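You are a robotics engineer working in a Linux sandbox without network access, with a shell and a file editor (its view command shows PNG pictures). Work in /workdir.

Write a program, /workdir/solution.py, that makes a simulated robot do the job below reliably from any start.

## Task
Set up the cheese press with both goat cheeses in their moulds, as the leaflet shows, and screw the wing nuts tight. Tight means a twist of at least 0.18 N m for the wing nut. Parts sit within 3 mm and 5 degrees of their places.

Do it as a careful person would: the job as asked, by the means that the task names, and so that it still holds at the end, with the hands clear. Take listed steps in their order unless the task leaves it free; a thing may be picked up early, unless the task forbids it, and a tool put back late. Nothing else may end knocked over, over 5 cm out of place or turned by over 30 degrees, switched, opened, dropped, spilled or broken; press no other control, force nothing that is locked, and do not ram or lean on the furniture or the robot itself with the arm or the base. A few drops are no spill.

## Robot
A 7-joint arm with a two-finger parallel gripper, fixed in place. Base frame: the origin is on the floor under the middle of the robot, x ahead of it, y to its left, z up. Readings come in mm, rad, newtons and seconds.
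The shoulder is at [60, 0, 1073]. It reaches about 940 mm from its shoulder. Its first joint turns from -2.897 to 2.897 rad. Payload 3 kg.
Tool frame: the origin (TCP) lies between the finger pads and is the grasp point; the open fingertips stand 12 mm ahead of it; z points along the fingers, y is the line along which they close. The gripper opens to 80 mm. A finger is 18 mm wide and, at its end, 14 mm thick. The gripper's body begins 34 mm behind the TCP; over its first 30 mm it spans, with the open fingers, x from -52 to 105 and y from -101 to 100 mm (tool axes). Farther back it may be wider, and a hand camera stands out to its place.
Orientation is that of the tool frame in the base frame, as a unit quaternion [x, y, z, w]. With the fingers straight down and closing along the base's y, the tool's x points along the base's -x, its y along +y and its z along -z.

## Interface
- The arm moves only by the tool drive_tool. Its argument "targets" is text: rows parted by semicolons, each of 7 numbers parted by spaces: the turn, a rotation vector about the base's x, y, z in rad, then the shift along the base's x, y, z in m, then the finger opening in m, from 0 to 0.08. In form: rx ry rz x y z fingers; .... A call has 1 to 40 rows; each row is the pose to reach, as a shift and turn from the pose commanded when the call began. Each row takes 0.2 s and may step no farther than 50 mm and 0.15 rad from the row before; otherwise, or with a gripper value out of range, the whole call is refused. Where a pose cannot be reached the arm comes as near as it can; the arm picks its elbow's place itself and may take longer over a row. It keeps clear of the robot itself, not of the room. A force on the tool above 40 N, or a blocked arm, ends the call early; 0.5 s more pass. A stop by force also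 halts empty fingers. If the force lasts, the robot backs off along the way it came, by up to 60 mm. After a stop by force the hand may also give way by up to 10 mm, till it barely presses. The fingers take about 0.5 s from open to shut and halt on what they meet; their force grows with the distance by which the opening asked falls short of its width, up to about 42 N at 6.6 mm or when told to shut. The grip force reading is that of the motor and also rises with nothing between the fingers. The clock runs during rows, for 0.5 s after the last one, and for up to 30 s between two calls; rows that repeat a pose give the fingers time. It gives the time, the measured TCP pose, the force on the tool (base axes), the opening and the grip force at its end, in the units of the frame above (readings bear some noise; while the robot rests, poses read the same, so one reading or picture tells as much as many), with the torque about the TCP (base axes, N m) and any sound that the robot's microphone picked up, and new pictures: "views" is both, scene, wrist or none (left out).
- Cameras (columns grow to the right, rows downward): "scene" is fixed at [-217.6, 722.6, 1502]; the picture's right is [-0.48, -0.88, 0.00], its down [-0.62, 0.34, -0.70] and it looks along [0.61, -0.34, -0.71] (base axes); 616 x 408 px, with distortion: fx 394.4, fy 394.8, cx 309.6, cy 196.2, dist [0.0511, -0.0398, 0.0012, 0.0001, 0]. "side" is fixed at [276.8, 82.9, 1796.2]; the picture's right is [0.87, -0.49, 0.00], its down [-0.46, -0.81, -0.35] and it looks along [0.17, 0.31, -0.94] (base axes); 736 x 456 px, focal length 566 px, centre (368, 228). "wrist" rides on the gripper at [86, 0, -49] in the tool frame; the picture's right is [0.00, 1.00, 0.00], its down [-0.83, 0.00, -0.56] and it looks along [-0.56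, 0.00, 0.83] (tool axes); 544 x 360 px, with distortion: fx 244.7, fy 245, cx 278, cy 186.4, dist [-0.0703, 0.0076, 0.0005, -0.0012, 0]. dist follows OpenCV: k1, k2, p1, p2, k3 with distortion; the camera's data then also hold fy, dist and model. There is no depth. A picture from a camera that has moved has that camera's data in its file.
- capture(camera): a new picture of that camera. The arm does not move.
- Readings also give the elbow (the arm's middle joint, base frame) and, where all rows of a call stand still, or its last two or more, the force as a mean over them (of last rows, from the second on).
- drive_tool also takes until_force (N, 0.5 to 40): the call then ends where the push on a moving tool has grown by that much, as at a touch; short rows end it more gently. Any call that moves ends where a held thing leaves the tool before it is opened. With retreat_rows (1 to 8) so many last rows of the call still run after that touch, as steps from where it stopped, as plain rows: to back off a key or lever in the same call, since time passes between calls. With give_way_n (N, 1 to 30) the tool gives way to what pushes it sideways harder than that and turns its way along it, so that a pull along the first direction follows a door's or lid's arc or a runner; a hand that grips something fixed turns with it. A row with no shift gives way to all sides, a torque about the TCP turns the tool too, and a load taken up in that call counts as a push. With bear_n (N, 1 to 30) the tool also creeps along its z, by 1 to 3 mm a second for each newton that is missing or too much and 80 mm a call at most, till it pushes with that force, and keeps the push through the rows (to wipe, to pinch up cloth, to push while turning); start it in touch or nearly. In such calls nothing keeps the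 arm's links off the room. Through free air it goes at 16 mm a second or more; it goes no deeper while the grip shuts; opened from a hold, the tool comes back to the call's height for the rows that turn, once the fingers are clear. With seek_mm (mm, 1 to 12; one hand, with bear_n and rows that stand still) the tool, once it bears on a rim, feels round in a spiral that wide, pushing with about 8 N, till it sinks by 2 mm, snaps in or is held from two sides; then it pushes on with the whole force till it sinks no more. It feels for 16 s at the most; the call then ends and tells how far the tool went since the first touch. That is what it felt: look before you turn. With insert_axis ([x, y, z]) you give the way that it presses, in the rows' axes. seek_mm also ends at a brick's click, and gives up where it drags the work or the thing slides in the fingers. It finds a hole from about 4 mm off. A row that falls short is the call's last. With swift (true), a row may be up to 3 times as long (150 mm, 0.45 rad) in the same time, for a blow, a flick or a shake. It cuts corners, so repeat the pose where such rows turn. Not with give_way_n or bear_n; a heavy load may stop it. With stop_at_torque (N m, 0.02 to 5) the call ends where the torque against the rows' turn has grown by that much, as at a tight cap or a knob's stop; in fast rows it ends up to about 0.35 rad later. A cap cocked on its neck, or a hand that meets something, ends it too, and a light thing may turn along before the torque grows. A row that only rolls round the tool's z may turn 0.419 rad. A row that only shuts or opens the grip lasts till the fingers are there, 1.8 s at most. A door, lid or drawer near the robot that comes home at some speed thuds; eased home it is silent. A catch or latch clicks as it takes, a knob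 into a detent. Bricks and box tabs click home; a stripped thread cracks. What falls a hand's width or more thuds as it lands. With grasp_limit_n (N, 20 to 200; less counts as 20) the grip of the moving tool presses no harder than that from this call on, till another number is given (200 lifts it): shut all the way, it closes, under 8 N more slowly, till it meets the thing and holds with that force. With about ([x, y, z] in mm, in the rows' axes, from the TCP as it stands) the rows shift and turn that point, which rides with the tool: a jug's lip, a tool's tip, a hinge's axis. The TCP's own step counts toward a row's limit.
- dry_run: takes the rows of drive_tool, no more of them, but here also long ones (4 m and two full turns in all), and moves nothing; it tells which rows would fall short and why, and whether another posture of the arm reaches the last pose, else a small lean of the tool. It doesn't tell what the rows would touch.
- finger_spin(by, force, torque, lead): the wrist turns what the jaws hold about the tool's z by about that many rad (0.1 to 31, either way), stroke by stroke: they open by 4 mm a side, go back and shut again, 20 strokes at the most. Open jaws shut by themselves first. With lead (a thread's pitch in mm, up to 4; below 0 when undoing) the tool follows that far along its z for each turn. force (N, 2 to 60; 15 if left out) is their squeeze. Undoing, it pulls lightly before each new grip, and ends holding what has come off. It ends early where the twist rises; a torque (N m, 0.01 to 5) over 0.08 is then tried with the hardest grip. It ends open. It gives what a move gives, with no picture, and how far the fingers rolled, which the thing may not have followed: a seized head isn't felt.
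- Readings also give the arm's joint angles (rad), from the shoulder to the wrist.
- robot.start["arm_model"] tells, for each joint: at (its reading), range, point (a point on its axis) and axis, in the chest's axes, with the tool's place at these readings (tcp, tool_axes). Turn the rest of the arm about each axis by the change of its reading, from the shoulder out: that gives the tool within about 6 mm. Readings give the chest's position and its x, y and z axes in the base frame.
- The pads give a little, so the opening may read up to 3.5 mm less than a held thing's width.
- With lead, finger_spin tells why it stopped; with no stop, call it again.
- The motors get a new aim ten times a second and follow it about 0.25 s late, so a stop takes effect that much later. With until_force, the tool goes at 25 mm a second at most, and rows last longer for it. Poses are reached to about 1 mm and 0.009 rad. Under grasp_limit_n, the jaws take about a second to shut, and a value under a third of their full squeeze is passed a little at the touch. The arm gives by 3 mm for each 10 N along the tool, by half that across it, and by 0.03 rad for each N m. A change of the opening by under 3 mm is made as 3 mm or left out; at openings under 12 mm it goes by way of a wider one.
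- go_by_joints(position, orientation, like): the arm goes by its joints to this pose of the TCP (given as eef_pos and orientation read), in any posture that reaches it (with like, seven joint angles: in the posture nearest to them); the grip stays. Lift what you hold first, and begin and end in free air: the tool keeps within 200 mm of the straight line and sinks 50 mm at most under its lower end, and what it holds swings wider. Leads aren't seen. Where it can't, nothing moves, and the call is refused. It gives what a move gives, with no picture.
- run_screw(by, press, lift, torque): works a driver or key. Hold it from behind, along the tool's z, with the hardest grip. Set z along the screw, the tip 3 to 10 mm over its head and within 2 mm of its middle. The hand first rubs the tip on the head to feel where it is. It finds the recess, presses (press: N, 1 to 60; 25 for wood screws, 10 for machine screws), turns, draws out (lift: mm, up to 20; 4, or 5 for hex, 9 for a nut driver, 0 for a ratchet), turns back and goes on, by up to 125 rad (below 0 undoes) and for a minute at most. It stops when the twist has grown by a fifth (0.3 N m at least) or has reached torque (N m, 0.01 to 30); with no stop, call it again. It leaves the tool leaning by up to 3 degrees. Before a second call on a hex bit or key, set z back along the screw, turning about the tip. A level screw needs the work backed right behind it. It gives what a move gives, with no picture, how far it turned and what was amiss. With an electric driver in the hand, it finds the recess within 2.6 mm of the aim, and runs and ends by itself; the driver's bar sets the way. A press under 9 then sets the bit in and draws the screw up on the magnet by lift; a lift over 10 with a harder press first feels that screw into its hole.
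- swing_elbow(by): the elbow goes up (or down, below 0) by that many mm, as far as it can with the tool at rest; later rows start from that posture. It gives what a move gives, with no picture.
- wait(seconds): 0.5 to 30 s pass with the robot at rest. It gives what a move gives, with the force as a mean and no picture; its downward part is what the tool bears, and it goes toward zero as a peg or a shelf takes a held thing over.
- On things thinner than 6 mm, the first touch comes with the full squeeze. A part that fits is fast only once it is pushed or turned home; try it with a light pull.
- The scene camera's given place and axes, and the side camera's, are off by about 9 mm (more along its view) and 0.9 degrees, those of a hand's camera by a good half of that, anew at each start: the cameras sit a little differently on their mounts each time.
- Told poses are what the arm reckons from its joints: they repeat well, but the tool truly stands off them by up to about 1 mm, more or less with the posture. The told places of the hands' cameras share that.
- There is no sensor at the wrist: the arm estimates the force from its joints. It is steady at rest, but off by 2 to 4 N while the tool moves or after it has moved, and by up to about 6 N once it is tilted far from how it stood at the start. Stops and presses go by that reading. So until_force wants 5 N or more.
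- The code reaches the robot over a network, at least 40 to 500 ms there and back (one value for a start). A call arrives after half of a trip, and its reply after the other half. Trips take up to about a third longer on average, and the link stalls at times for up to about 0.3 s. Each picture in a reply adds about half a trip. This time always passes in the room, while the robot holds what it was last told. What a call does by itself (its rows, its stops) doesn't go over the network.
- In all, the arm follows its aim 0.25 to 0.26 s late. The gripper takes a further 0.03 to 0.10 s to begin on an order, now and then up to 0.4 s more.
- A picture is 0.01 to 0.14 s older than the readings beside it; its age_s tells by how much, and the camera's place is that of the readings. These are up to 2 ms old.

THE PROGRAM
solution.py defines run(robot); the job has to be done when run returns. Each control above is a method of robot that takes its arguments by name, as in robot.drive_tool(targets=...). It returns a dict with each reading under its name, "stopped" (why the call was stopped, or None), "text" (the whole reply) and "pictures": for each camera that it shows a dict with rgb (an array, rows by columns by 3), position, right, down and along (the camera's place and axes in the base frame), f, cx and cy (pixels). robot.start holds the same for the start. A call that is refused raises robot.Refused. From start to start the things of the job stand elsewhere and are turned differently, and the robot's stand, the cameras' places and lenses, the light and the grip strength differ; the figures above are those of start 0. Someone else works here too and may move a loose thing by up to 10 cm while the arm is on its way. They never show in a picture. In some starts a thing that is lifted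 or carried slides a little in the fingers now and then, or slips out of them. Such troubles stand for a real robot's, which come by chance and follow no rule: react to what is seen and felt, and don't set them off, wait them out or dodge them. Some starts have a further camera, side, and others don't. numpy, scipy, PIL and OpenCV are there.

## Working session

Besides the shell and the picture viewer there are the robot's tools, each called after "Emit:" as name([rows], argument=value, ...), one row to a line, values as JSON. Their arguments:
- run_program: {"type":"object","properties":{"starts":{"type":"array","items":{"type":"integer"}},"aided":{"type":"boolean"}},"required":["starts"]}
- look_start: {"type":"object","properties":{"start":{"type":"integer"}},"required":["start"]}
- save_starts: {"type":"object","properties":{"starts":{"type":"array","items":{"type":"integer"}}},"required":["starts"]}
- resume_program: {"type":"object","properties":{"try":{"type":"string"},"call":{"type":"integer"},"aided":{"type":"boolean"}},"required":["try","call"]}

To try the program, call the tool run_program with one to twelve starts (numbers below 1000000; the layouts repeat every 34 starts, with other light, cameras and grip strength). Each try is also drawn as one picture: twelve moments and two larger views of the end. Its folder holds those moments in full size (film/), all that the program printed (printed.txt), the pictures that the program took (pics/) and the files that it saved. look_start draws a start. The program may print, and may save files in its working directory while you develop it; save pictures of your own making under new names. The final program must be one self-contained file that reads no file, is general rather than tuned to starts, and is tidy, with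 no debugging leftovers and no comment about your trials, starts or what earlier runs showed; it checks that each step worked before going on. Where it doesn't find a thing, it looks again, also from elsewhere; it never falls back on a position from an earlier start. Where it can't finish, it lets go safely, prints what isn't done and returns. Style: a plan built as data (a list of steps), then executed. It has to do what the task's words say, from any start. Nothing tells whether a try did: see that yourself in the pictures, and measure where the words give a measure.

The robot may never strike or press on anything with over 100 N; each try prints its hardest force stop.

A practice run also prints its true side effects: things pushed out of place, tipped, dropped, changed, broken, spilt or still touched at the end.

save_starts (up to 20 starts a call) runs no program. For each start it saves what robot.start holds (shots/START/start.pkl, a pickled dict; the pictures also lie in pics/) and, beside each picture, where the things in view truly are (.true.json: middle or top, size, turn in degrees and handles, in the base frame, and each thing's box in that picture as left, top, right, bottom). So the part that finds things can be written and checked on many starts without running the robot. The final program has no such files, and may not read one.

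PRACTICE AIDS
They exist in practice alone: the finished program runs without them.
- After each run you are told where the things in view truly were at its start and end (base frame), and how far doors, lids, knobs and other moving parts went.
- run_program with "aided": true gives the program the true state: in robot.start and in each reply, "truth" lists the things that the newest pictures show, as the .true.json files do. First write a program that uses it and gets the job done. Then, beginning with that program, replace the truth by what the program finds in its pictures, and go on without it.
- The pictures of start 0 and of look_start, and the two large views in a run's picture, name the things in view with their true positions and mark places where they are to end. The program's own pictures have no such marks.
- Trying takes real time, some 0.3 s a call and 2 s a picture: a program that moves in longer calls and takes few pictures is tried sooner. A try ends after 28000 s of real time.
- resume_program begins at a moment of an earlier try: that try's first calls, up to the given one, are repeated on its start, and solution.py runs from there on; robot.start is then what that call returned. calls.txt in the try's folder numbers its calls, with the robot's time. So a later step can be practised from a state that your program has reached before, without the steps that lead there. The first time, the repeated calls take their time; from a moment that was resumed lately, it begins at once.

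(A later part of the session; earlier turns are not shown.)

```bash
cd /workdir && cat src/i_moves.py
```

```text
# ---------------------------------------------------------------- picking up and putting down

class Goal:
    """Where a part is to go.

    seats(): the poses that will do, which follow the guides as these are seen afresh; drop: how far above its seat
    the part may be let go; slack: how far above it may come to rest; press and force: how far and hard it is pushed."""

    def __init__(self, seats, guides=(), drop=0.0, slack=3.0, press=6.0, force=8.0):
        self.seats, self.guides, self.drop, self.slack, self.press, self.force = seats, guides, drop, slack, press, force


class Mover:
    """Carries one part at a time."""
    SHIFTS = [(0, 0, 0), (0, 0, 0), (1.5, 0, 0), (-1.5, 0, 0), (0, 1.5, 0), (0, -1.5, 0)]
    BATCH = 400

    def __init__(self, bench):
        self.bench, self.hand = bench, bench.hand
        self.held = self.in_hand = self.width = self.lay = None

    def strain(self, tools, opening, relief):
        """A cost for each tool pose: low where there is room and the joints are free, infinite where it can't be."""
        if len(tools) > self.BATCH:
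            halves = tools[:len(tools) // 2], tools[len(tools) // 2:]
            return np.concatenate([self.strain(half, opening, relief) for half in halves])
        costs = np.full(len(tools), np.inf)
        fingers = relief.finger_room(tools, opening) if tools else []
        fit_for = [i for i, tool in enumerate(tools) if fingers[i] >= 1.5 and tool.R[2, 2] < 0.2]
        if fit_for:
            joints, slack, room = relief.postures(self.hand.arm, [tools[i] for i in fit_for])
            roll_left = np.minimum(joints - self.hand.arm.low, self.hand.arm.high - joints)[:, 6]
            cost = 6 / fingers[fit_for] + 15 / room.clip(1) + 0.35 / slack.clip(0.01, 0.8) + (joints[:, 4] / 1.8) ** 6
            costs[fit_for] = np.where((room >= 4.5) & (slack > 0.03) & (roll_left > 0.3), cost, np.inf)
        return costs

    def landings(self, seats, in_hand, width, relief, drop):
        """The seats open to a part so held, cheapest first, each as its cost, index and tool pose for letting go."""
        tools = [seat @ in_hand.inv() for seat in seats]
        rises = (relief.shortfall(finger_points(tools, width + RELEASE)) + 2).clip(0, drop)
        tools = [tool.shifted(Z * rise) for tool, rise in zip(tools, rises)]
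        costs = self.strain(tools, width + RELEASE, relief) + rises / 10
        return [(costs[i], i, tools[i]) for i in np.argsort(costs) if costs[i] < np.inf]

    def choose(self, thing, goals):
        """The first of the goals that can be reached, if any, and the grip that serves best to take the thing there."""
        around, without = self.bench.relief(), self.bench.relief(thing)
        every = sorted(grips_for(thing, without), key=lambda grip: grip.cost)
        for goal in goals:
            best, choice, seats = np.inf, None, goal.seats()
            grips = [grip for grip in every if seats and not (goal.guides and grip.makeshift)]
            while grips and grips[0].cost + 4 < best:
                batch, grips = grips[:self.BATCH], grips[self.BATCH:]
                costs = self.strain([thing.pose @ g.pose for g in batch], [g.opening for g in batch], around)
                costs += [grip.cost for grip in batch]
                for i in np.argsort(costs)[:100]:
                    if costs[i] + 2 < best:
                        landings = self.landings(seats, batch[i].pose.inv(), batch[i].width, without, goal.drop)
                        if landings and costs[i] + landings[0][0] < best:
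                            best, choice = costs[i] + landings[0][0], batch[i]
            if choice:
                return goal, choice
        return None, None

    def escapes(self, thing, relief):
        """Shifts along the ground that are open to a part, each with how easily it could be taken afterward."""
        points, centre = thing.pose(thing.shape.skin), thing.centre()
        for way in (turn(Z, bearing) @ X for bearing in range(0, 360, 15)):
            buried = (relief.heights(points + way * np.arange(0, 70, 10)[:, None, None])[..., 0] > points[:, 2] + 4).mean(1)
            shift = way * 10 * (np.argmax(np.r_[buried > buried[0] + 0.02, True]) - 1)
            before, after = (np.hypot(*(p - self.hand.arm.shoulder)[:2]) for p in (centre, centre + shift))
            across = abs(way @ thing.pose.R[:, 2]) > 0.9 or not on_edge(thing)
            if shift @ way > 25 and after <= max(before, 760) and across:
                pinches = [pinch(*(centre + shift - 10 * way)[:2], points[:, 2].min() + 4, yaw, pitch)
                           for yaw in range(0, 360, 20) for pitch in range(-45, 46, 15)]
                yield shift, np.sqrt(np.isfinite(self.strain(pinches, 40, relief)).mean())

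    def shoves(self, thing, around, without):
        """Ways to move a part with the shut fingers, as cost, first pose, shift and whether they drag it by its top."""
        points, centre = thing.pose(thing.shape.skin), thing.centre()
        tips = [pinch(*centre[:2], 0, yaw, pitch) for yaw in range(0, 360, 15) for pitch in (0, -15, -25, 20, 35, 50)]
        for (shift, ease), ahead in product(self.escapes(thing, without), (None, 0, 8, 16)):
            way, drag = unit(shift), ahead is not None
            in_line = points[np.abs((points - centre) @ np.cross(Z, way)) < 14]
            tools = [tip.shifted(way * (ahead if drag else ((in_line - centre) @ way).min(initial=0) - 22)) for tip in tips]
            fingers = finger_points(tools, 0)
            lowest = np.max([without.shortfall(fingers + shift * t) for t in np.linspace(0, 1, 7)], axis=0) + 3
            if drag:
                heights = around.shortfall(fingers) + 2
                fit_for = (heights > lowest + 2) & (thing.kind != "cheese")
            else:
                heights, fit_for = lowest, (lowest < points[:, 2].max() - 5) & (not on_edge(thing))
            tools = [tool.shifted(Z * height) for tool, height, ok in zip(tools, heights, fit_for) if ok]
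            costs = self.strain(tools, 0, around) + self.strain([tool.shifted(shift) for tool in tools], 0, without)
            for tool, cost in zip(tools, costs):
                cost += (10 + ahead / 2 if drag else (tool.p[2] - centre[2]) / 3) - 60 * ease
                yield cost, tool, shift, drag

    def shove(self, thing):
        """Move a part that the fingers can't take to where they have more room, or tip over a bar that is on edge."""
        hand, bench = self.hand, self.bench
        around = bench.relief()
        cost, tool, shift, drag = min(self.shoves(thing, around, bench.relief(thing)), key=lambda way: way[0],
                                      default=[np.inf] * 4)
        if cost == np.inf:
            raise Setback(f"the {thing.kind} lies where the fingers can't take it")
        print(f"Moving the {thing.kind} to where it can be taken.")
        bench.go(Pose(tool.R, (*tool.p[:2], thing.pose(thing.shape.skin)[:, 2].max() + 35)), around, opening=0.0)
        bench.review(thing)
        if not hand.line(tool, 8, until_force=8):
            if drag:
                hand.line(tool.shifted(-Z * 9), 0.6, until_force=6)
            hand.line(hand.pose.shifted(shift), 4, until_force=12)
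        way = unit(shift)
        thing.pose = thing.pose.shifted(way * max((hand.pose.p - tool.p) @ way - 10, 0))
        hand.line(hand.pose.shifted(Z * 4 if drag else -way * 4), settle=0)
        hand.line(hand.pose.shifted(Z * 45), 12)

    def rest(self, thing, attitudes):
        """The goal of lying in a clearing in one of the attitudes, with its top toward the robot if it is on its side."""
        relief, seats = self.bench.relief(thing), []
        for spot, R, yaw in product(self.bench.clearings(thing, relief), attitudes, range(-60, 121, 30)):
            R = turn(Z, self.hand.arm.azimuth(spot) + 180 - heading(R[:, 2]) + yaw) @ R
            seat = Pose(R, spot - np.r_[(R @ thing.shape.centre)[:2], (thing.shape.corners @ R[2]).min()])
            if len(seats) < 36 and relief.heights(seat(thing.shape.skin)).max() < spot[2] + 2.5:
                seats.append(seat)
        return Goal(lambda: seats, drop=8.0, slack=8.0)

    def take(self, thing, grip):
        """Pick the thing up. Fingertips that have to be just over the ground feel for it first."""
        hand, bench = self.hand, self.bench
        tool = thing.pose @ grip.pose
        rise = thing.pose(thing.shape.corners)[:, 2].max() + 14 - finger_points([tool], grip.opening)[..., 2].min()
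        bench.go(tool.shifted(Z * rise), opening=grip.opening)
        bench.review(thing)
        tool = thing.pose @ grip.pose
        low = bench.relief(thing).shortfall(finger_points([tool], grip.opening))[0] > -2.5
        above, short = tool.shifted(Z * (rise - 3)), tool.shifted(Z * 2 * low)
        stopped = hand.drive(between(hand.pose, above, 10) + between(above, short, 10) + [short], until_force=8)
        bench.views = []
        if low and not stopped:
            hand.line(tool.shifted(-Z * 5), 0.5, until_force=6)
            hand.line(Pose(tool.R, (*tool.p[:2], hand.pose.p[2] + 0.8)))
        if hand.pose.p[2] > tool.p[2] + 3:
            raise Setback(f"the fingers met something on their way down to the {thing.kind}")
        self.squeeze(thing.kind, grip.width)
        if hand.width < 1 or not (grip.makeshift or -4.5 < hand.width - grip.width < 2.5):
            raise Setback(f"the fingers closed to {hand.width:.0f} mm on the {thing.kind}, not to {grip.width:.0f} mm")
        self.held, self.width, self.in_hand, self.lay = thing, hand.width, hand.pose.inv() @ thing.pose, thing.pose.R
        bench.things.remove(thing)
        stopped = hand.line(hand.pose.shifted(Z * 20), 6)
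        if stopped or not self.holding():
            raise Setback(f"the {thing.kind} did not come up with the hand")

    def squeeze(self, kind, width):
        """Soft cheese is held with a few newtons, the thin mould with half the force."""
        if kind != "cheese":
            self.hand.grip(0, grasp_limit_n=20 if kind == "mould" else 200)
            return
        for short in (2.3, 3.0):
            self.hand.drive([self.hand.pose] * 4, [width + 4] + [width - short] * 3)
            if self.hand.reply["gripper_force"] > 2.5:
                return
        raise Setback("the fingers feel no cheese between them")

    def holding(self):
        return self.hand.reply["gripper_force"] > 1 and self.hand.width > max(self.width - 5, 1)

    def examine(self):
        """See from the latest picture how the held part sits in the fingers, where it may have slid."""
        thing, views = self.held, [self.hand.look()]
        thing.pose = expected = self.hand.pose @ self.in_hand
        fit([thing], views, (), (3, 2, 1.4, 1, 1), hold=8)
        best = support(thing, views)[0]
        for x, z, pitch in np.ndindex(3, 4, 3):
            if best < 0.62:
                slid = self.hand.pose @ Pose(turn(Y, 12 * pitch - 12), (6 * x - 6, 0, 5 * z - 5)) @ self.hand.pose.inv()
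                trial = Thing(thing.kind, slid @ expected)
                fit([trial], views, (), (5, 4, 3, 2, 1.4, 1, 1), hold=2)
                share = support(trial, views)[0]
                if share > best + 0.05:
                    thing.pose, best = trial.pose, share
        if best < 0.4 or not self.holding():
            raise Setback(f"the {thing.kind} has slipped in the fingers")
        self.in_hand = self.hand.pose.inv() @ thing.pose

    def carry(self, goal, clearance):
        """Bring the held part over the best of the goal's seats; tell which that is, and the tool's pose there."""
        relief, load = self.bench.relief(), self.in_hand(self.held.shape.skin)
        for _, index, tool in self.landings(goal.seats(), self.in_hand, self.width, relief, goal.drop)[:8]:
            hover = tool.shifted(Z * (max(relief.shortfall(tool(load), 4), 0) + clearance))
            if route(self.hand, hover, relief, load):
                self.bench.go(hover, relief, load)
                return index, tool
        raise Setback(f"the {self.held.kind} can't be put down as it is held")

    def put(self, goal):
        """Lower the held part onto its seat, trying anew where it sticks, and let it go."""
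        hand, bench, thing = self.hand, self.bench, self.held
        index, _ = self.carry(goal, 8)
        for shift in self.SHIFTS:
            self.examine()
            for guide in goal.guides:
                bench.review(guide, 20, [thing])
            seat = goal.seats()[index]
            landings = self.landings([seat], self.in_hand, self.width, bench.relief(), goal.drop)
            if not landings:
                raise Setback(f"the {thing.kind} can't be put down as it now sits in the fingers")
            tool = landings[0][2].shifted(np.array(shift))
            above = tool.shifted(Z * max(hand.pose.p[2] - tool.p[2], 3))
            near, home = tool.shifted(Z * 5), tool.shifted(-Z * goal.press)
            hand.line(above, 8, settle=0)
            hand.drive(between(above, near, 8) + between(near, home, 1.2), until_force=goal.force)
            if goal.slack < hand.pose.p[2] - tool.p[2] < 6 and self.holding():
                hand.line(home, 0.6, until_force=goal.force + 4)
            if hand.pose.p[2] - tool.p[2] < goal.slack:
                return self.let_go(seat)
            if not self.holding():
                raise Setback(f"the {thing.kind} left the fingers short of its place")
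            print(f"The {thing.kind} stuck {hand.pose.p[2] - tool.p[2]:.0f} mm above its place.")
            hand.line(above, 8, views="wrist")
            bench.views = [hand.look()]
        raise Setback(f"the {thing.kind} does not go down into its place")

    def let_go(self, seat):
        hand, thing = self.hand, self.held
        hand.grip(self.width + RELEASE + 2)
        thing.pose, self.held = seat, None
        self.bench.things.append(thing)
        hand.line(hand.pose.shifted(Z * 45), 12, views="wrist")
        self.bench.views = [hand.look()]

    def set_aside(self):
        """Lower the held part till it touches: in a clearing or, if none can be reached, where it is."""
        hand = self.hand
        try:
            self.carry(self.rest(self.held, [self.lay, (hand.pose @ self.in_hand).R]), 25)
        except Setback as setback:
            print(f"While setting it aside: {setback}.")
        if self.holding():
            lowest = np.vstack([finger_points([hand.pose], hand.width)[0], hand.pose(BODY_SKIN)])[:, 2].min()
            hand.line(hand.pose.shifted(Z * (self.bench.table_z + 2 - lowest)), 1.0, until_force=7)

    def recover(self):
        """After a setback, set down what is still held and bring the empty hand up."""
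        hand, thing = self.hand, self.held
        try:
            if thing and self.holding():
                self.set_aside()
        finally:
            if thing:
                thing.pose, thing.quality, self.held = hand.pose @ self.in_hand, 0.0, None
                thing.pose.p[2] = self.bench.table_z
                self.bench.things.append(thing)
            hand.grip(max(hand.width + RELEASE, 30))
        hand.line(hand.pose.shifted(Z * np.clip(self.bench.table_z + 150 - hand.pose.p[2], 1, 60)), 12)
```

```bash
cd /workdir && cat src/e_arm.py
```

```text
# ---------------------------------------------------------------- the arm

DOWN = np.diag([-1.0, 1.0, -1.0])
OPEN, RELEASE = 80.0, 9.0


class Setback(Exception):
    """A step did not go as it should; the text says what was seen or felt."""


class Kinematics:
    """Works out joint angles for many tool poses at once."""

    def __init__(self, start):
        model = start["arm_model"]
        chest = Pose(np.transpose(start["chest axes"]), start["chest position"])
        self.at, (self.low, self.high) = np.array(model["at"]), np.transpose(model["range"]).astype(float)
        self.low[3] = 0.5   # short of a stretched elbow
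        self.points, self.axes = chest(model["point"]), unit(np.array(model["axis"])) @ chest.R.T
        self.tool = Pose(Rotation.from_quat(start["orientation"]).as_matrix(), start["eef_pos"])
        self.shoulder = self.points[0]

    def chain(self, q):
        R, p = np.tile(np.eye(3), (len(q), 1, 1)), np.zeros((len(q), 3))
        axes, points = [], []
        for axis, point, change in zip(self.axes, self.points, (q - self.at).T):
            axes.append(R @ axis)
            points.append(R @ point + p)
            R = R @ Rotation.from_rotvec(change[:, None] * axis).as_matrix()
            p = points[-1] - R @ point
        return R @ self.tool.R, R @ self.tool.p + p, np.stack(axes, 1), np.stack(points, 1)

    def azimuth(self, p):
        return heading((p - self.shoulder).T)

    def upright_at(self, p, yaw=0.0):
        """Fingers straight down at p, with the camera toward the robot when yaw is 0."""
        return Pose(turn(Z, self.azimuth(np.asarray(p)) + yaw) @ DOWN, p)

    def toward(self, q, goal_R, goal_p, free, damping):
        """How far the tool is off the goals, and the least change of the free joints that brings it nearer."""
        R, p, axes, points = self.chain(q)
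        miss = np.c_[(goal_p - p) / 400, Rotation.from_matrix(goal_R @ R.transpose(0, 2, 1)).as_rotvec()]
        rates = np.concatenate([np.cross(axes, p[:, None] - points) / 400, axes], 2) * np.reshape(free, (-1, 1))
        step = rates @ np.linalg.solve(rates.transpose(0, 2, 1) @ rates + damping * np.eye(6), miss[..., None])
        return np.linalg.norm(miss, axis=1), step[..., 0]

    def slack(self, q):
        return np.minimum(q - self.low, self.high - q).min(-1)

    def solve(self, poses):
        """Joint angles with the elbow up, and how far they stay from their stops (below 0: out of reach)."""
        goal_R, goal_p = np.array([pose.R for pose in poses]), np.array([pose.p for pose in poses])
        q = np.tile([0.0, 0.5, 0.0, 1.8, 0.0, 0.85, 0.0], (len(poses), 1))
        q[:, 0] = np.radians(self.azimuth(goal_p))
        spin, middle = goal_R.transpose(0, 2, 1) @ self.chain(q)[0], (self.low[6] + self.high[6]) / 2
        q[:, 6] -= np.arctan2(spin[:, 1, 0] - spin[:, 0, 1], spin[:, 0, 0] + spin[:, 1, 1])
        for i in range(1, 24):
            error, step = self.toward(q, goal_R, goal_p, np.arange(7) != 2, 0.05 * 0.7 ** i)
            q[:, :6] = (q + step.clip(-0.4, 0.4)).clip(self.low, self.high)[:, :6]
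            q[:, 6] = (q[:, 6] + step[:, 6] - middle + np.pi) % (2 * np.pi) + middle - np.pi
        return q, np.where(error < 0.002, self.slack(q), -error - 0.1)

    def follow(self, joints, poses):
        """The joint angles that the arm goes through along the poses, or None if it meets a stop or has to jump."""
        track, least = [joints[None]], min(self.slack(joints) - 0.01, 0.02)
        for pose in poses:
            q = track[-1]
            for _ in range(2):
                error, step = self.toward(q, pose.R, pose.p, 1, 1e-4)
                q = q + step
            if error[0] > 0.02 or self.slack(q[0]) < least or np.abs(q - track[-1]).max() > 0.6:
                return None
            track.append(q)
        return np.vstack(track[1:])


class Hand:
    """Drives the tool and keeps its latest readings."""

    def __init__(self, robot):
        self.robot, self.arm, self.mount = robot, Kinematics(robot.start), Mount()
        self.opening, self.bias = OPEN, Pose()
        self.read(robot.start)

    def read(self, reply):
        self.reply, self.view = reply, None
        told = Pose(Rotation.from_quat(reply["orientation"]).as_matrix(), reply["eef_pos"])
        self.pose = Pose(self.bias.R @ told.R, told.p + self.bias.p)
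        self.width, self.twist = reply["grip_width"], -float(self.pose.R[:, 2] @ reply["moment"])
        self.joints = np.array(reply["joint angles"])
        if "wrist" in (reply.get("pictures") or {}):
            self.see(reply["pictures"]["wrist"])

    def see(self, picture):
        """The camera's told place is finer than the tool's, so it also corrects the latter."""
        self.view = View(picture, self.mount, self.width)
        seen = self.view.tool()
        self.bias = self.bias.nudged(0.5 * self.pose.step_to(seen))
        self.pose = seen
        return self.view

    def look(self):
        return self.view or self.see(self.robot.capture(camera="wrist")["pictures"]["wrist"])

    def drive(self, poses, openings=None, origin=None, **options):
        """Run through the poses, one a row, and tell why the robot stopped early, if it did.

        origin is the pose last asked for, where a load keeps the tool off it."""
        openings = [self.opening] * len(poses) if openings is None else openings
        for first in range(0, len(poses), 40):
            start = origin if origin and not first else self.pose
            rows = [np.r_[start.step_to(pose) * (1, 1, 1, 1e-3, 1e-3, 1e-3), opening / 1000]
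                    for pose, opening in zip(poses[first:first + 40], openings[first:])]
            extra = {k: v for k, v in options.items() if k != "views" or first + 40 >= len(poses)}
            self.read(self.robot.drive_tool(targets=";".join(" ".join(f"{v:.6f}" for v in row) for row in rows), **extra))
            self.opening = openings[first + len(rows) - 1]
            if self.reply["stopped"]:
                return self.reply["stopped"]
            if np.linalg.norm(self.pose.step_to(poses[first + len(rows) - 1]) * (80, 80, 80, 1, 1, 1)) > 9:
                return "it fell short"
        return None

    def line(self, goal, pace=30.0, settle=1, **options):
        return self.drive(between(self.pose, goal, pace) + [goal] * settle, **options)

    def raise_elbow(self):
        """The elbow wanders sideways as the tool moves about, while all poses are planned with it up."""
        for _ in range(3):
            if min(abs(self.joints[1:3])) > 0.33:
                self.read(self.robot.swing_elbow(by=200))

    def grip(self, opening, rows=2, **options):
        return self.drive([self.pose] * rows, [float(np.clip(opening, 0, OPEN))] * rows, **options)


def between(a, b, pace=30.0, twist=None, ease=False):
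    """Poses along the straight way from a to b; twist is the roll about the tool's z, in degrees."""
    swing = shortest_turn(a.R[:, 2], b.R[:, 2])
    rest = (swing @ a.R).T @ b.R
    roll = heading(rest[:, 0])
    if twist is not None:
        roll += 360 * round((twist - roll) / 360)
    swing = Rotation.from_matrix(swing).as_rotvec()
    count = max(np.linalg.norm(b.p - a.p) / pace, np.hypot(np.linalg.norm(swing), np.radians(roll)) / 0.13, 1)
    speeds = np.ones(int(np.ceil(count)))
    if ease and count > 2:
        speeds = np.r_[0.4, speeds, 0.4]
    return [Pose(Rotation.from_rotvec(swing * t).as_matrix() @ a.R @ turn(Z, roll * t), a.p + (b.p - a.p) * t)
            for t in np.cumsum(speeds) / speeds.sum()]


def divided(poses, pace):
    """The way from the first of the poses through the others, in steps no longer than pace."""
    return [step for a, b in zip(poses, poses[1:]) for step in between(a, b, pace)]
```

```bash
cd /workdir && cat src/g_bench.py src/h_grips.py
```

```text
# ---------------------------------------------------------------- what stands where

INVENTORY = {"base": 1, "leaflet": 1, "mould": 2, "cheese": 2, "pan": 1, "follower": 2, "bar": 1, "nut": 2,
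             "mould board": 1, "curd board": 1}


class Bench:
    """The things on the table, kept up to date from the hand camera's pictures."""
    SWEEPS = [([], 0, 0, False), ([(-300, 60), (0, 90), (290, 70)], 70, 10, False),
              ([(-380, 150), (-330, -120), (0, -140), (330, -120), (380, 150)], -30, 10, False), ([], 0, 0, True)]

    def __init__(self, hand):
        self.hand, self.arm, self.palette = hand, hand.arm, Palette()
        self.things, self.views, self.table_z = [], [], TABLE_Z
        self.base = None

    def of_kind(self, kind):
        return [t for t in self.things if t.kind == kind]

    def others(self, thing):
        return [t for t in self.things if t is not thing]

    def relief(self, without=None):
        return Relief(self.others(without), self.table_z)

    def ground(self, p):
        """A level pose on the table under p, turned as the press is."""
        return Pose(turn(Z, heading(self.base.pose.R[:, 0])), (p[0], p[1], self.table_z))

    def go(self, goal, relief=None, load=None, opening=None):
        """Move to the goal and take a picture there."""
        self.hand.opening = self.hand.opening if opening is None else opening
        way = route(self.hand, goal, relief or self.relief(), load)
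        if way is None:
            raise Setback("there is no clear way for the hand")
        stopped = self.hand.drive(way + [goal], views="wrist")
        if stopped:
            raise Setback(f"the hand was stopped on its way ({stopped})")
        self.hand.raise_elbow()
        self.views.append(self.hand.look())
        return self.views[-1]

    def look_at(self, target, distance, relief=None, unlike=(), subject=None):
        """Take a picture of the target, from about that far and from another side than the poses in unlike."""
        relief = relief or self.relief()
        poses = [viewpoint(self.arm, target, distance * k, yaw, lean) for k in (1, 1.25, 1.6, 2.1)
                 for yaw in range(-80, 190, 20) for lean in (-20, 0, 20, 40)]
        joints, slack, room = relief.postures(self.arm, poses)
        eyes = np.array([pose(NOMINAL_MOUNT.p) for pose in poses]) - target
        costs = np.linalg.norm(eyes, axis=1) / distance * 2 + 0.25 * np.abs(joints - self.hand.joints).max(1)
        costs += 4 * (0.72 - unit(eyes)[:, 2]).clip(0)
        for pose in unlike:
            costs += 6 * (unit(eyes) @ unit(pose(NOMINAL_MOUNT.p) - target) - 0.7).clip(0)
        clear = (slack > 0.2) & (room >= 18) & (relief.finger_room(poses, OPEN, np.inf) >= 18)
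        order = [i for i in np.argsort(costs) if clear[i]]
        if subject:
            points = subject.pose(subject.shape.core)
            shown = {i: unhidden(points, eyes[i] + target, self.others(subject)).mean() for i in order[:40]}
            order = sorted(shown, key=lambda i: costs[i] - 3 * shown[i])
        for i in order[:6]:
            if route(self.hand, poses[i], relief):
                return self.go(poses[i], relief, opening=OPEN)
        raise Setback("there is no place to look from")

    def overlook(self, zones, yaw, lean):
        """Take a picture of each zone from above everything."""
        ceiling = Relief([], self.table_z, LEAFLET_H)
        for zone in sorted(zones, key=lambda z: np.linalg.norm(z - self.hand.pose.p)):
            poses = [viewpoint(self.arm, zone, distance, yaw, lean) for distance in range(300, 640, 10)]
            slack = self.arm.solve(poses)[1]
            high = [pose for pose, s in zip(poses, slack) if pose.p[2] > self.table_z + LEAFLET_H + 42 and s > 0.05]
            relief = self.relief() if self.of_kind("leaflet") else ceiling
            if high and route(self.hand, high[0], relief):
                self.go(high[0], relief, opening=OPEN)

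    def find_base(self):
        ceiling = Relief([], self.table_z, LEAFLET_H)
        self.hand.line(self.hand.pose.shifted(Z * max(1100 - self.hand.pose.p[2], 1)))
        for azimuth, radius in ((15, 430), (-25, 480), (55, 480), (15, 620), (-70, 430), (100, 430)):
            spot = self.arm.shoulder * (1, 1, 0) + turn(Z, azimuth) @ X * radius
            self.go(self.arm.upright_at(spot + Z * 1130), ceiling)
            middle = Pose(turn(Z, azimuth), spot * 1.1 + Z * TABLE_Z)
            for base in Search("base", self.views[-2:], [], self.palette, middle, (380, 560)).find(1):
                away = base.pose.R[:, 1] @ (base.pose.p - self.arm.shoulder) > 0
                base.pose = Pose(turn(Z, heading(base.pose.R[:, 0]) + 180 * (not away)), (*base.pose.p[:2], TABLE_Z))
                return base
        raise Setback("the press's base is nowhere to be seen")

    def survey(self):
        """Find the base, learn on it how the camera sits, and find everything else."""
        self.base = self.find_base()
        self.things = [self.base]
        zones = self.base.pose([(-290, 40, 0), (0, 40, 0), (270, 50, 0)])
        self.overlook(zones, 0, 0)
        self.overlook(zones, 140, 20)
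        fit([self.base], self.views, reaches=(20, 16, 12, 9, 6, 4, 3, 2), mount=self.hand.mount)
        self.palette.adapt(self.base, self.views)
        self.complete(["leaflet"])
        far_views, close = list(self.views), []
        relief = Relief(self.things, self.table_z, LOOSE_HEIGHT if self.of_kind("leaflet") else LEAFLET_H)
        for _ in range(3):
            close.append(self.look_at(self.base.pose(Z * 45), 210, relief, [view.tool() for view in close]))
        fit([self.base], self.views, reaches=(8, 6, 4, 3, 2, 2, 1.5, 1, 1), mount=self.hand.mount)
        self.base.quality = support(self.base, close)[0]
        if not self.base.sure():
            raise Setback("the pictures of the base do not agree with one another")
        self.views = far_views
        self.complete(INVENTORY)

    def missing(self, kind):
        return INVENTORY[kind] - sum(t.sure() for t in self.of_kind(kind))

    def search(self, kinds, middle, reach, wide=False):
        """Search the latest pictures for what is missing or doubtful of these kinds."""
        for kind in filter(self.missing, kinds):
            sure, doubtful = ([t for t in self.things if t.sure() == state] for state in (True, False))
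            search = Search(kind, self.views[-9:], sure, self.palette, self.ground(middle), reach, wide)
            self.things = sure + likeliest(search.find(self.missing(kind)) + doubtful, {k: self.missing(k) for k in INVENTORY})

    def complete(self, kinds):
        """Search the pictures for what is missing of these kinds, and take more of them while anything is."""
        for zones, yaw, lean, wide in self.SWEEPS:
            if any(map(self.missing, kinds)):
                self.overlook([self.base.pose((u, v, 0)) for u, v in zones], yaw, lean)
                self.search(kinds, self.base.pose(Y * 40), (570, 330), wide)

    def refit(self, thing, hold, held):
        """Fit a thing to the pictures, and tell how well the latest bears it out (None: it does not show there)."""
        others = self.others(thing) + list(held)
        if support(thing, self.views[-1:], others)[1] < 2 * thing.shape.radius:
            return None
        trial, before = Thing(thing.kind, thing.pose), thing.pose
        fit([trial], best_views(thing, self.views), others, (3, 2, 1.4, 1, 1), hold)
        share = support(trial, self.views[-1:], others)[0]
        if share > 0.35:
            for moved in [thing] + [t for t in self.others(thing) if thing is self.base and self.on_base(t)]:
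                moved.pose = trial.pose @ before.inv() @ moved.pose
        return share

    def on_base(self, thing):
        return (np.abs(self.base.pose.inv()(thing.centre())[:2]) < (120, 55)).all()

    def review(self, thing, hold=3.0, held=()):
        """Check in the latest picture that the thing is where it was."""
        share = self.refit(thing, hold, held)
        if share is not None and share < 0.4:
            thing.quality = 0.0
            raise Setback(f"the {thing.kind} is not where it was")

    def inspect(self, thing):
        """Look at a thing closely from two sides, and tell whether it is about where it was."""
        self.views = []
        for _ in range(2):
            self.look_at(thing.centre(), 130 + 0.6 * thing.shape.radius, None, [v.tool() for v in self.views], thing)
        if self.on_base(thing):
            self.refit(self.base, 20, ())
        kind, centre = KINDS[thing.kind], thing.centre()
        upright = kind.sections and (thing.pose.tilt() < 40 or not kind.tumbles)
        likely = leanings(thing.kind, thing.pose) if upright else [thing.pose] + attitudes(thing.kind, centre, kind.tumbles)
        for poses in [likely] + [all_attitudes(thing.kind, centre)] * bool(kind.tumbles):
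            found = best_fit(thing.kind, poses, self.views, self.others(thing), self.palette)
            if found.sure():
                thing.pose, thing.quality = found.pose, found.quality
                return True
        return False

    def refind(self, thing):
        """Look for a thing that is not where it was: nearby first, then everywhere."""
        print(f"Looking for the {thing.kind} again.")
        self.things, self.views = self.others(thing), []
        twins = [t for t in self.of_kind(thing.kind) if t.sure()]
        try:
            relief = Relief(self.things, self.table_z, LOOSE_HEIGHT)
            for _ in range(3):
                self.look_at(thing.centre(), 270, relief, [view.tool() for view in self.views])
            for wide in (False, True):
                self.search([thing.kind], thing.centre(), [150 + thing.shape.radius] * 2, wide)
            self.complete([thing.kind])
        finally:
            found = [t for t in self.of_kind(thing.kind) if t.quality and t not in twins][:1]
            self.things = [t for t in self.things if t not in found] + [thing]
        if not found:
            raise Setback(f"the {thing.kind} is nowhere to be seen")
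        thing.pose = found[0].pose

    def locate(self, thing):
        """Bring a thing's pose up to date, wherever it has got to."""
        if not (thing.quality and self.inspect(thing)):
            thing.quality = 0.0
            self.refind(thing)
            if not self.inspect(thing):
                raise Setback(f"what looked like the {thing.kind} is not it")

    def clearings(self, thing, relief):
        """Level spots beside and before the press, those near the thing and within easy reach first."""
        spots = self.base.pose([(x, y, 0) for x in range(-360, 361, 30) for y in range(-90, 91, 30)])
        heights = relief.heights(spots[:, None] + [turn(Z, a) @ X * r for r in range(0, 49, 8) for a in range(0, 360, 15)])
        spots[:, 2] = heights[..., 0].mean(1)
        spots = spots[(heights[..., 3].max(1) - heights[..., 0].min(1) < 2.5) & (spots[:, 2] < self.table_z + BOARD_H + 3)]
        hands = [[self.arm.upright_at(spot + Z * 16, yaw) for spot in spots] for yaw in (0, 90)]
        cramped = sum(relief.postures(self.arm, poses)[2] < 9 for poses in hands if poses)
        reach = np.linalg.norm((spots - self.arm.shoulder)[:, :2], axis=1)
        way = np.linalg.norm(spots - thing.pose.p, axis=1)
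        return spots[np.argsort(way + 3 * (np.abs(reach - 560) - 120).clip(0) + 400 * cramped)]


# ---------------------------------------------------------------- ways to hold the parts

class Grip:
    """The tool's pose in a part's frame, the width that it holds there, and how little it is liked.

    A makeshift grip only serves to bring the part to where it can be taken better."""

    def __init__(self, pose, width, cost=0.0, gap=7.0, makeshift=False):
        self.pose, self.width, self.cost, self.opening, self.makeshift = pose, width, cost, width + 2 * gap, makeshift


def pinch(x, y, tips, yaw, pitch):
    """Fingers from above, leaning by pitch about the line on which they close, with their lowest corner at tips."""
    R, lean = turn(Z, yaw) @ DOWN @ turn(Y, pitch), np.radians(pitch)
    return Pose(R, (x, y, tips + 7 * np.cos(lean) + 9 * abs(np.sin(lean))) - 5 * R[:, 2])


def grips_for(thing, relief):
    if thing.kind == "nut":
        return [grip for yaw in range(0, 360, 15) for grip in nut_grips(thing, relief, yaw)]
    if thing.kind == "pan":
        return [Grip(pinch(x, side * 38, 6, yaw, pitch), 2, (pitch / 15) ** 2 + abs(x) / 3, gap) for x in (0, -4, 4)
                for side in SIDES for yaw in (0, 180) for pitch in range(-40, 41, 10) for gap in (6, 3.5)]
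    if thing.kind == "bar":
        return [] if on_edge(thing) else list(bar_grips())
    width, tips = {"mould": (56, MOULD_H - 18), "cheese": (46, CHEESE_H - 14), "follower": (22, FOLLOWER_H - 15)}[thing.kind]
    if thing.pose.tilt() < 40:
        return [Grip(pinch(0, 0, tips, yaw, pitch), width, (pitch / 18) ** 2 + 7 / gap, gap)
                for yaw in range(0, 360, 15) for pitch in range(-60, 61, 10) for gap in (7, 3.5)]
    level = heading(thing.pose.R[2])
    return [Grip(pinch(0, 0, tips - 3, level + yaw, pitch), width) for yaw in (0, 180) for pitch in range(-180, 180, 5)]


def on_edge(thing):
    return thing.kind == "bar" and thing.pose.tilt() > 60


def bar_grips():
    """Pinches across the bar, also shallow ones, and askew ones that take it by two opposite edges."""
    rolls = [0] + [side * roll for side in SIDES for roll in np.r_[5:30:5, 30:51:2.5]]
    for roll, depth, x, side, pitch in product(rolls, (11, 9, 7, 5.5, 4), range(-105, 106, 15), SIDES,
                                               (0, -10, 10, -20, 20, -35, 35)):
        cos, sin = np.cos(np.radians(roll)), abs(np.sin(np.radians(roll)))
        bitten = depth - abs(pitch) / 14
        if bitten > 3.9:
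            tool = pinch(x * side, 0, BAR_H / 2 * cos - 15 * sin - depth, 90 + 90 * side, pitch)
            tool = Pose(turn(X, roll), Z * BAR_H / 2) @ tool
            cost = (pitch / 15) ** 2 + (roll / 10) ** 2 + abs(x - 15) / 20 + 200 / bitten ** 2
            for gap in (7, 4.5):
                yield Grip(tool, 30 * cos + BAR_H * sin, cost + 7 / gap, gap, abs(roll) > 10 or abs(x) > 70)


def bite(tools, points):
    """How closing jaws meet the points, for each tool pose: the middle and the width of what they hold, how far
    within its pad the weaker contact lies, and a cost for contacts that are askew, pointed or off the pads' middle."""
    x, y, z = np.moveaxis(placed(points, [tool.inv() for tool in tools]), -1, 0)
    depth = np.minimum(9 - np.abs(x), 12 - z)
    fronts = np.array([np.where(depth > -1, side * y, -99) for side in SIDES])
    reach = fronts.max(-1)
    touched = (fronts > reach[..., None] - 0.8) & (depth > 0)
    low, high = (sign * np.where(touched, sign * np.array([x, z])[:, None], 99).min(-1) for sign in (1, -1))
    width = reach.sum(0)
    askew = np.degrees(np.arctan2(np.linalg.norm((low.max(1) - high.min(1)).clip(0), axis=0), width))
    cost = (askew / 12) ** 2 + 4 / (2 + (high - low)[0].max(0).clip(0)) + np.abs(high + low)[0].max(0) / 16
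    return (reach[1] - reach[0]) / 2, width, np.where(touched, depth, 0).max(-1).min(0) * (askew < 24), cost


def nut_grips(nut, relief, yaw):
    """Level pinches of a nut as it lies, at that yaw to its wings and as low as the ground lets the fingers go.

    Only those across both wing tips, or across the boss of an upright nut, can set it on a rod."""
    points, bearing = nut.pose(nut.shape.points), heading(nut.pose.R[:, 0]) + yaw
    ways = list(product(range(-16, 17, 4), (0, 7, 12, 17), (0, -5, 5, -15, 15, -25, 25, -35, 35, -45, 45)))
    tools = [pinch(*(nut.centre() + turn(Z, bearing) @ X * along)[:2], points[:, 2].min() + lift, bearing, pitch)
             for along, lift, pitch in ways]
    middles, widths, holds, _ = bite(tools, points)
    keep = np.flatnonzero(holds > 2)
    tools = [tools[i] @ Pose(p=Y * middles[i]) for i in keep]
    for gap in (10.0, 6.0, 3.0) if tools else ():
        swept = np.concatenate([finger_points(tools, widths[keep] + 2 * g) for g in (0, gap / 2, gap)], 1)
        raised = [tool.shifted(Z * rise) for tool, rise in zip(tools, (relief.shortfall(swept) + 1.2).clip(0))]
        for i, tool, _, width, hold, cost in zip(keep, raised, *bite(raised, points)):
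            pitch = ways[i][2]
            if hold > min(2 + 0.07 * abs(pitch), 3.2) and width > widths[i] - 2:
                proper = width > 40 if yaw % 180 == 90 else yaw % 180 == 0 and width > 17 and nut.pose.tilt() < 25
                yield Grip(nut.pose.inv() @ tool, width, cost + 8 / hold + (pitch / 45) ** 2 + 3 / gap, gap, not proper)
```

```bash
cd /workdir && cat src/j_screw.py src/k_job.py src/z_run.py; cat mkrest.sh mkfull.sh build.sh; cat dev/rest.py
```

```text
# ---------------------------------------------------------------- turning the nuts

class Screwer:
    """Turns a nut on its rod in strokes of half a turn, holding its boss from above."""
    WOUND_BACK, CLEAR_OF_WINGS, BOSS, OVER_FOOT = 135.0, 56.0, 18.5, 14.5
    TIGHT = 0.42    # N m: enough over the 0.18 asked for to outweigh the noise of the arm's readings

    def __init__(self, bench):
        self.bench, self.hand = bench, bench.hand
        self.start = self.at = self.aim = None
        self.idle_twists = []

    def pose(self, at):
        """The tool's pose so many degrees into a stroke, following the thread."""
        return Pose(self.start.R @ turn(Z, at), self.start.p - Z * THREAD_PITCH * at / 360)

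    def roll(self, to, pace):
        return [self.pose(at) for at in np.linspace(self.at, to, int(np.ceil(abs(to - self.at) / pace)) + 1)[1:]]

    def move(self, poses, openings=None, **options):
        stopped = self.hand.drive(poses, openings, self.aim, **options)
        self.aim = self.hand.pose if stopped else poses[-1]
        return stopped

    def seize(self, nut):
        hand = self.hand
        self.start = hand.arm.upright_at(nut.pose(Z * self.OVER_FOOT), self.WOUND_BACK)
        self.at = (heading(self.start.R[:, 0]) - heading(nut.pose.R[:, 0]) + 20) % 180 - 20
        self.start.p[2] += THREAD_PITCH * self.at / 360
        self.aim = self.pose(self.at)
        self.bench.go(self.aim.shifted(Z * 36), opening=self.CLEAR_OF_WINGS)
        self.bench.review(nut)
        self.bench.views = []
        self.start.p[:2] = nut.pose(Z * 9)[:2]
        self.aim = self.pose(self.at)
        if hand.line(self.aim, 10, until_force=8):
            raise Setback("the fingers met something on their way down to the nut")
        self.close()

    def close(self):
        self.idle_twists.append(self.hand.twist)
        self.hand.grip(0, grasp_limit_n=200)
        if abs(self.hand.width - self.BOSS) > 2.5:
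            raise Setback(f"the fingers closed to {self.hand.width:.0f} mm, not on the nut's boss")

    def wind_back(self):
        self.start, self.at = self.start.shifted(-Z * THREAD_PITCH / 2), self.at - 180
        back = [Pose(self.start.R @ turn(Z, at), self.pose(self.at).p) for at in self.at + np.arange(7, -1, -1) * 22.5]
        rows = [self.aim] + back + back[-1:]
        if self.move(rows, [self.CLEAR_OF_WINGS] * len(rows)):
            raise Setback("the hand could not turn back around the nut")
        self.close()

    def turn(self, degrees, pace, twist):
        """Turn on by that much, at so many degrees a row; tell whether the twist grew by that much first."""
        while degrees > 0.5:
            if self.at > 179:
                self.wind_back()
            to = min(self.at + degrees, 180)
            rows = self.roll(to, pace)[:39]
            stopped = self.move(rows + rows[-1:], stop_at_torque=twist)
            reached = (heading((self.start.R.T @ self.aim.R)[:, 0]) + 90) % 360 - 90
            degrees, self.at = degrees - (reached - self.at), reached
            if stopped and "torque" not in stopped:
                raise Setback(f"the nut could not be turned ({stopped})")
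            if stopped:
                return True
        return False

    def tighten(self):
        """Turn on in ever smaller steps till three of them in a row have taken the twist of a tight nut."""
        twists, turned = [0.0] * 3, 0
        while np.mean(twists[-3:]) < self.TIGHT or min(twists[-3:]) < self.TIGHT / 2:
            if turned > 1440:
                raise Setback("the nut turns without getting tight")
            step = np.interp(max(twists[-2:]), (0.12, 0.2, self.TIGHT), (60, 24, 8))
            stopped = self.turn(step, 6, 0.7)
            twists.append(self.TIGHT if stopped else self.hand.twist - np.median(self.idle_twists))
            turned += step
        return np.mean(twists[-3:])

    def release(self, nut):
        """Let go, and note that the nut has come along with the fingers."""
        nut.pose = Pose(turn(Z, heading(self.aim.R[:, 0])), self.aim.p - Z * self.OVER_FOOT)
        self.move([self.aim] * 2, [self.CLEAR_OF_WINGS] * 2)
        self.hand.line(self.hand.pose.shifted(Z * 40), 12)


# ---------------------------------------------------------------- the job

LEVELS = {"pan": 15.0, "mould": 18.5, "cheese": 23.0, "follower": 57.0, "bar": 97.0, "nut": ROD_TOP - 5}
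SPANS = {"pan": 0.0, "mould": SEAT_X, "cheese": SEAT_X, "follower": SEAT_X, "bar": 0.0, "nut": ROD_X}
FILLINGS = ("cheese", "follower")


class Job:
    """The steps of setting up the press. Each one checks its result and raises a Setback if it is amiss."""

    def __init__(self, robot):
        self.hand = Hand(robot)
        self.bench = Bench(self.hand)
        self.mover, self.screwer = Mover(self.bench), Screwer(self.bench)
        self.parts, self.tries = {}, Counter()

    def survey(self):
        self.bench.survey()

    def seat(self, kind, side):
        """The place of a part in the press; what goes into a mould follows that mould."""
        base = self.bench.base.pose
        seat = Pose(base.R, base((side * SPANS[kind], 0, LEVELS[kind])))
        if kind in FILLINGS:
            seat.p[:2] = self.parts["mould", side].pose(Z * MOULD_H)[:2]
        return seat

    def goal(self, kind, side):
        spins = (0, 180) if kind in ("pan", "bar") else range(0, 360, 15)
        guide = self.parts["mould", side] if kind in FILLINGS else self.bench.base
        leeway = {"cheese": dict(drop=45.0, press=0.0, force=6.0), "follower": dict(drop=10.0),
                  "nut": dict(slack=2.0, press=0.0)}
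        return Goal(lambda: [self.seat(kind, side) @ Pose(turn(Z, spin)) for spin in spins], [guide], **leeway.get(kind, {}))

    def seated(self, thing, side):
        """Whether a part, as last seen, is in its place. A nut is so anywhere on its rod.

        The rod and the mould hold nut and cheese straighter than the pictures can tell."""
        seat = self.seat(thing.kind, side)
        off = seat.inv()(thing.centre()) - thing.shape.centre
        askew = angle(thing.pose.R[:, 0], seat.R[:, 0]) if thing.kind in ("pan", "bar") else 0
        if thing.kind == "nut":
            return np.hypot(*off[:2]) < 8 and off[2] < 2.5 and thing.pose.tilt() < 25
        level = thing.pose.tilt() < (25 if thing.kind == "cheese" else 7)
        return np.hypot(*off[:2]) < 3 and abs(off[2]) < 3 and level and min(askew, 180 - askew) < 4

    def spare(self, kind, side):
        """The loose part of that kind to take next: one that has dropped into this place, else the least tried."""
        bench, seat = self.bench, self.seat(kind, side)
        if all(t in self.parts.values() for t in bench.of_kind(kind)):
            bench.complete([kind])
        loose = [t for t in bench.of_kind(kind) if t not in self.parts.values()]
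        if not loose:
            raise Setback(f"no {kind} is to be seen")
        for thing in (t for t in loose if not t.quality):
            if np.hypot(*(thing.pose.p - seat.p)[:2]) < 40:
                thing.pose = seat
                bench.inspect(thing)
            if not thing.sure():
                bench.locate(thing)
        return min(loose, key=lambda t: (not self.seated(t, side), self.tries[t],
                                         np.linalg.norm(t.pose.p - self.hand.arm.shoulder)))

    def stages(self, thing):
        """Goals on the way for a part that can't go straight to its place: turned toward upright, or only moved."""
        tilt = thing.pose.tilt()
        if tilt < (40 if thing.kind == "nut" else 135):
            yield self.mover.rest(thing, [np.eye(3)])
        if thing.kind != "nut" and tilt > 135:
            yield self.mover.rest(thing, [turn(X, 90) @ turn(Z, a) for a in range(0, 360, 30)])
        if thing.kind == "nut" and tilt > 40:
            yield self.mover.rest(thing, [turn(X, 90) @ turn(Z, a + roll) for a in (0, 180) for roll in (-NUT_ROLL, NUT_ROLL)])
        yield self.mover.rest(thing, [thing.pose.R])

    def place(self, kind, side):
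        """Bring a part into its place, unless it is there; after a setback, its twin is tried first."""
        if not self.bench.base.sure():
            self.bench.locate(self.bench.base)
        if kind in FILLINGS and not (("mould", side) in self.parts and self.parts["mould", side].sure()):
            self.place("mould", side)
        thing = self.parts.pop((kind, side), None) or self.spare(kind, side)
        self.tries[thing] += 1
        for _ in range(6):
            self.bench.locate(thing)
            if self.seated(thing, side):
                break
            final = self.goal(kind, side)
            goal, grip = self.mover.choose(thing, chain([final], self.stages(thing)))
            if goal is None:
                self.mover.shove(thing)
                continue
            self.mover.take(thing, grip)
            self.mover.put(goal)
            if goal is final and (self.bench.refit(thing, 3.0, ()) or 0) > 0.5 and self.seated(thing, side):
                break
        else:
            raise Setback(f"the {kind} does not stay in its place")
        self.parts[kind, side] = thing

    def gap(self, side):
        """See to it that the nut is on its rod, and tell how far it is above the top of a level bar."""
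        self.place("nut", side)
        return self.bench.base.pose.inv()(self.parts["nut", side].pose.p)[2] - LEVELS["bar"] - BAR_H

    def run_down(self, side):
        """Screw a nut down till it meets the bar, but no farther: alone it would only tip the bar."""
        gap = self.gap(side)
        while gap > 1.5:
            nut = self.parts["nut", side]
            self.screwer.seize(nut)
            stiff = self.screwer.turn(360 * gap / THREAD_PITCH, 18, 0.7)
            self.screwer.release(nut)
            before, gap = gap, self.gap(side)
            if gap > max(1.5, before - 0.7):
                raise Setback("the nut is stiff on its rod" if stiff else "the nut does not go down its rod")

    def tighten(self, side):
        self.run_down(side)
        nut = self.parts["nut", side]
        self.screwer.seize(nut)
        twist = self.screwer.tighten()
        self.screwer.release(nut)
        print(f"The nut took a twist of {twist:.2f} N m.")

    def check(self):
        """Look at the finished press from three sides. The followers' height vouches for the hidden cheeses."""
        bench = self.bench
        views = bench.views = []
        for _ in range(3):
            bench.look_at(bench.base.pose(Z * 80), 220, None, [view.tool() for view in views])
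        bench.refit(bench.base, 3.0, ())
        for (kind, side), thing in self.parts.items():
            if kind != "cheese":
                fit([thing], views, bench.others(thing), (3, 2, 1.4, 1, 1), hold=10)
                shows = support(thing, views, bench.others(thing))[0] > 0.35 and self.seated(thing, side)
                if not (shows or (bench.inspect(thing) and self.seated(thing, side))):
                    raise Setback(f"the {kind} is not in its place")

    def withdraw(self):
        hand = self.hand
        hand.line(hand.pose.shifted(Z * np.clip(self.bench.table_z + 220 - hand.pose.p[2], 1, 100)), 20)


# ---------------------------------------------------------------- the plan

HANDS = {-1: "left", 1: "right"}
PLAN = [
    ("find the press and its parts", Job.survey),
    ("set the pan on the base", Job.place, "pan", 0),
    *[(f"stand the {HANDS[side]} mould in the pan", Job.place, "mould", side) for side in SIDES],
    *[(f"put a cheese into the {HANDS[side]} mould", Job.place, "cheese", side) for side in SIDES],
    *[(f"put a follower on the {HANDS[side]} cheese", Job.place, "follower", side) for side in SIDES],
    ("lay the bar over the rods", Job.place, "bar", 0),
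    *[(f"set a wing nut on the {HANDS[side]} rod", Job.place, "nut", side) for side in SIDES],
    *[(f"run the {HANDS[side]} nut down to the bar", Job.run_down, side) for side in SIDES],
    *[(f"tighten the {HANDS[side]} nut", Job.tighten, side) for side in reversed(SIDES)],
    ("check the finished press", Job.check),
]
ATTEMPTS = 8


def guarded(robot, what, action, *arguments):
    """Carry out an action, and tell whether it went without a setback."""
    try:
        action(*arguments)
        return True
    except (Setback, robot.Refused) as setback:
        print(f"Trying to {what}: {setback}.")
        return False


def run(robot):
    job = Job(robot)
    for number, (what, action, *arguments) in enumerate(PLAN):
        for _ in range(ATTEMPTS):
            if guarded(robot, what, action, job, *arguments):
                break
            guarded(robot, "free the hand", job.mover.recover)
        else:
            print("Not done:", "; ".join(step[0] for step in PLAN[number:]))
            break
    else:
        print("The press is set up and both nuts are tight.")
    guarded(robot, "lift the hand clear", job.withdraw)
#!/bin/bash
cd /workdir; cat src/z_run.py dev/trace.py dev/rest.py > tmp/main.py; ./build.sh tmp/main.py; (cd tmp; python3 -c "import sys; sys.path.insert(0,'..'); import solution"); date -u
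#!/bin/bash
cd /workdir; cat src/z_run.py dev/trace.py dev/full.py > tmp/main.py; ./build.sh tmp/main.py; (cd tmp; python3 -c "import sys; sys.path.insert(0,'..'); import solution"); date -u
#!/bin/bash
cd /workdir; cat src/[a-y]_*.py ${1:-src/z_run.py} > solution.py


# ---- dev only: go on from a saved state (tmp/resume.json: start -> [run, call, number of steps])
import json as _js
def run(robot):
    start=_os.getcwd().split('start')[-1].split('_')[0]; d,n,count=_js.load(open('/workdir/tmp/resume.json'))[start]
    rec,job,S=load_state(robot,f'/workdir/runs/{d}_start{start}/state_{n}.pkl')
    first=[s[0] for s in PLAN].index(S['step'])
    try:
        for what,action,*a in PLAN[first:first+count]:
            for _ in range(4):
                log('STEP',what,'call',rec.n)
                if not job.mover.held: save_state(rec,job,str(rec.n),step=what)
                if guarded(rec,what,action,job,*a): break
                guarded(rec,'free the hand',job.mover.recover)
            else: break
    except Exception:
        import traceback; print(traceback.format_exc()[-900:])
    log('END',[(t['name'][-4:],t['centre'],t['tilt']) for t in rec.truth]); rec.save()
```

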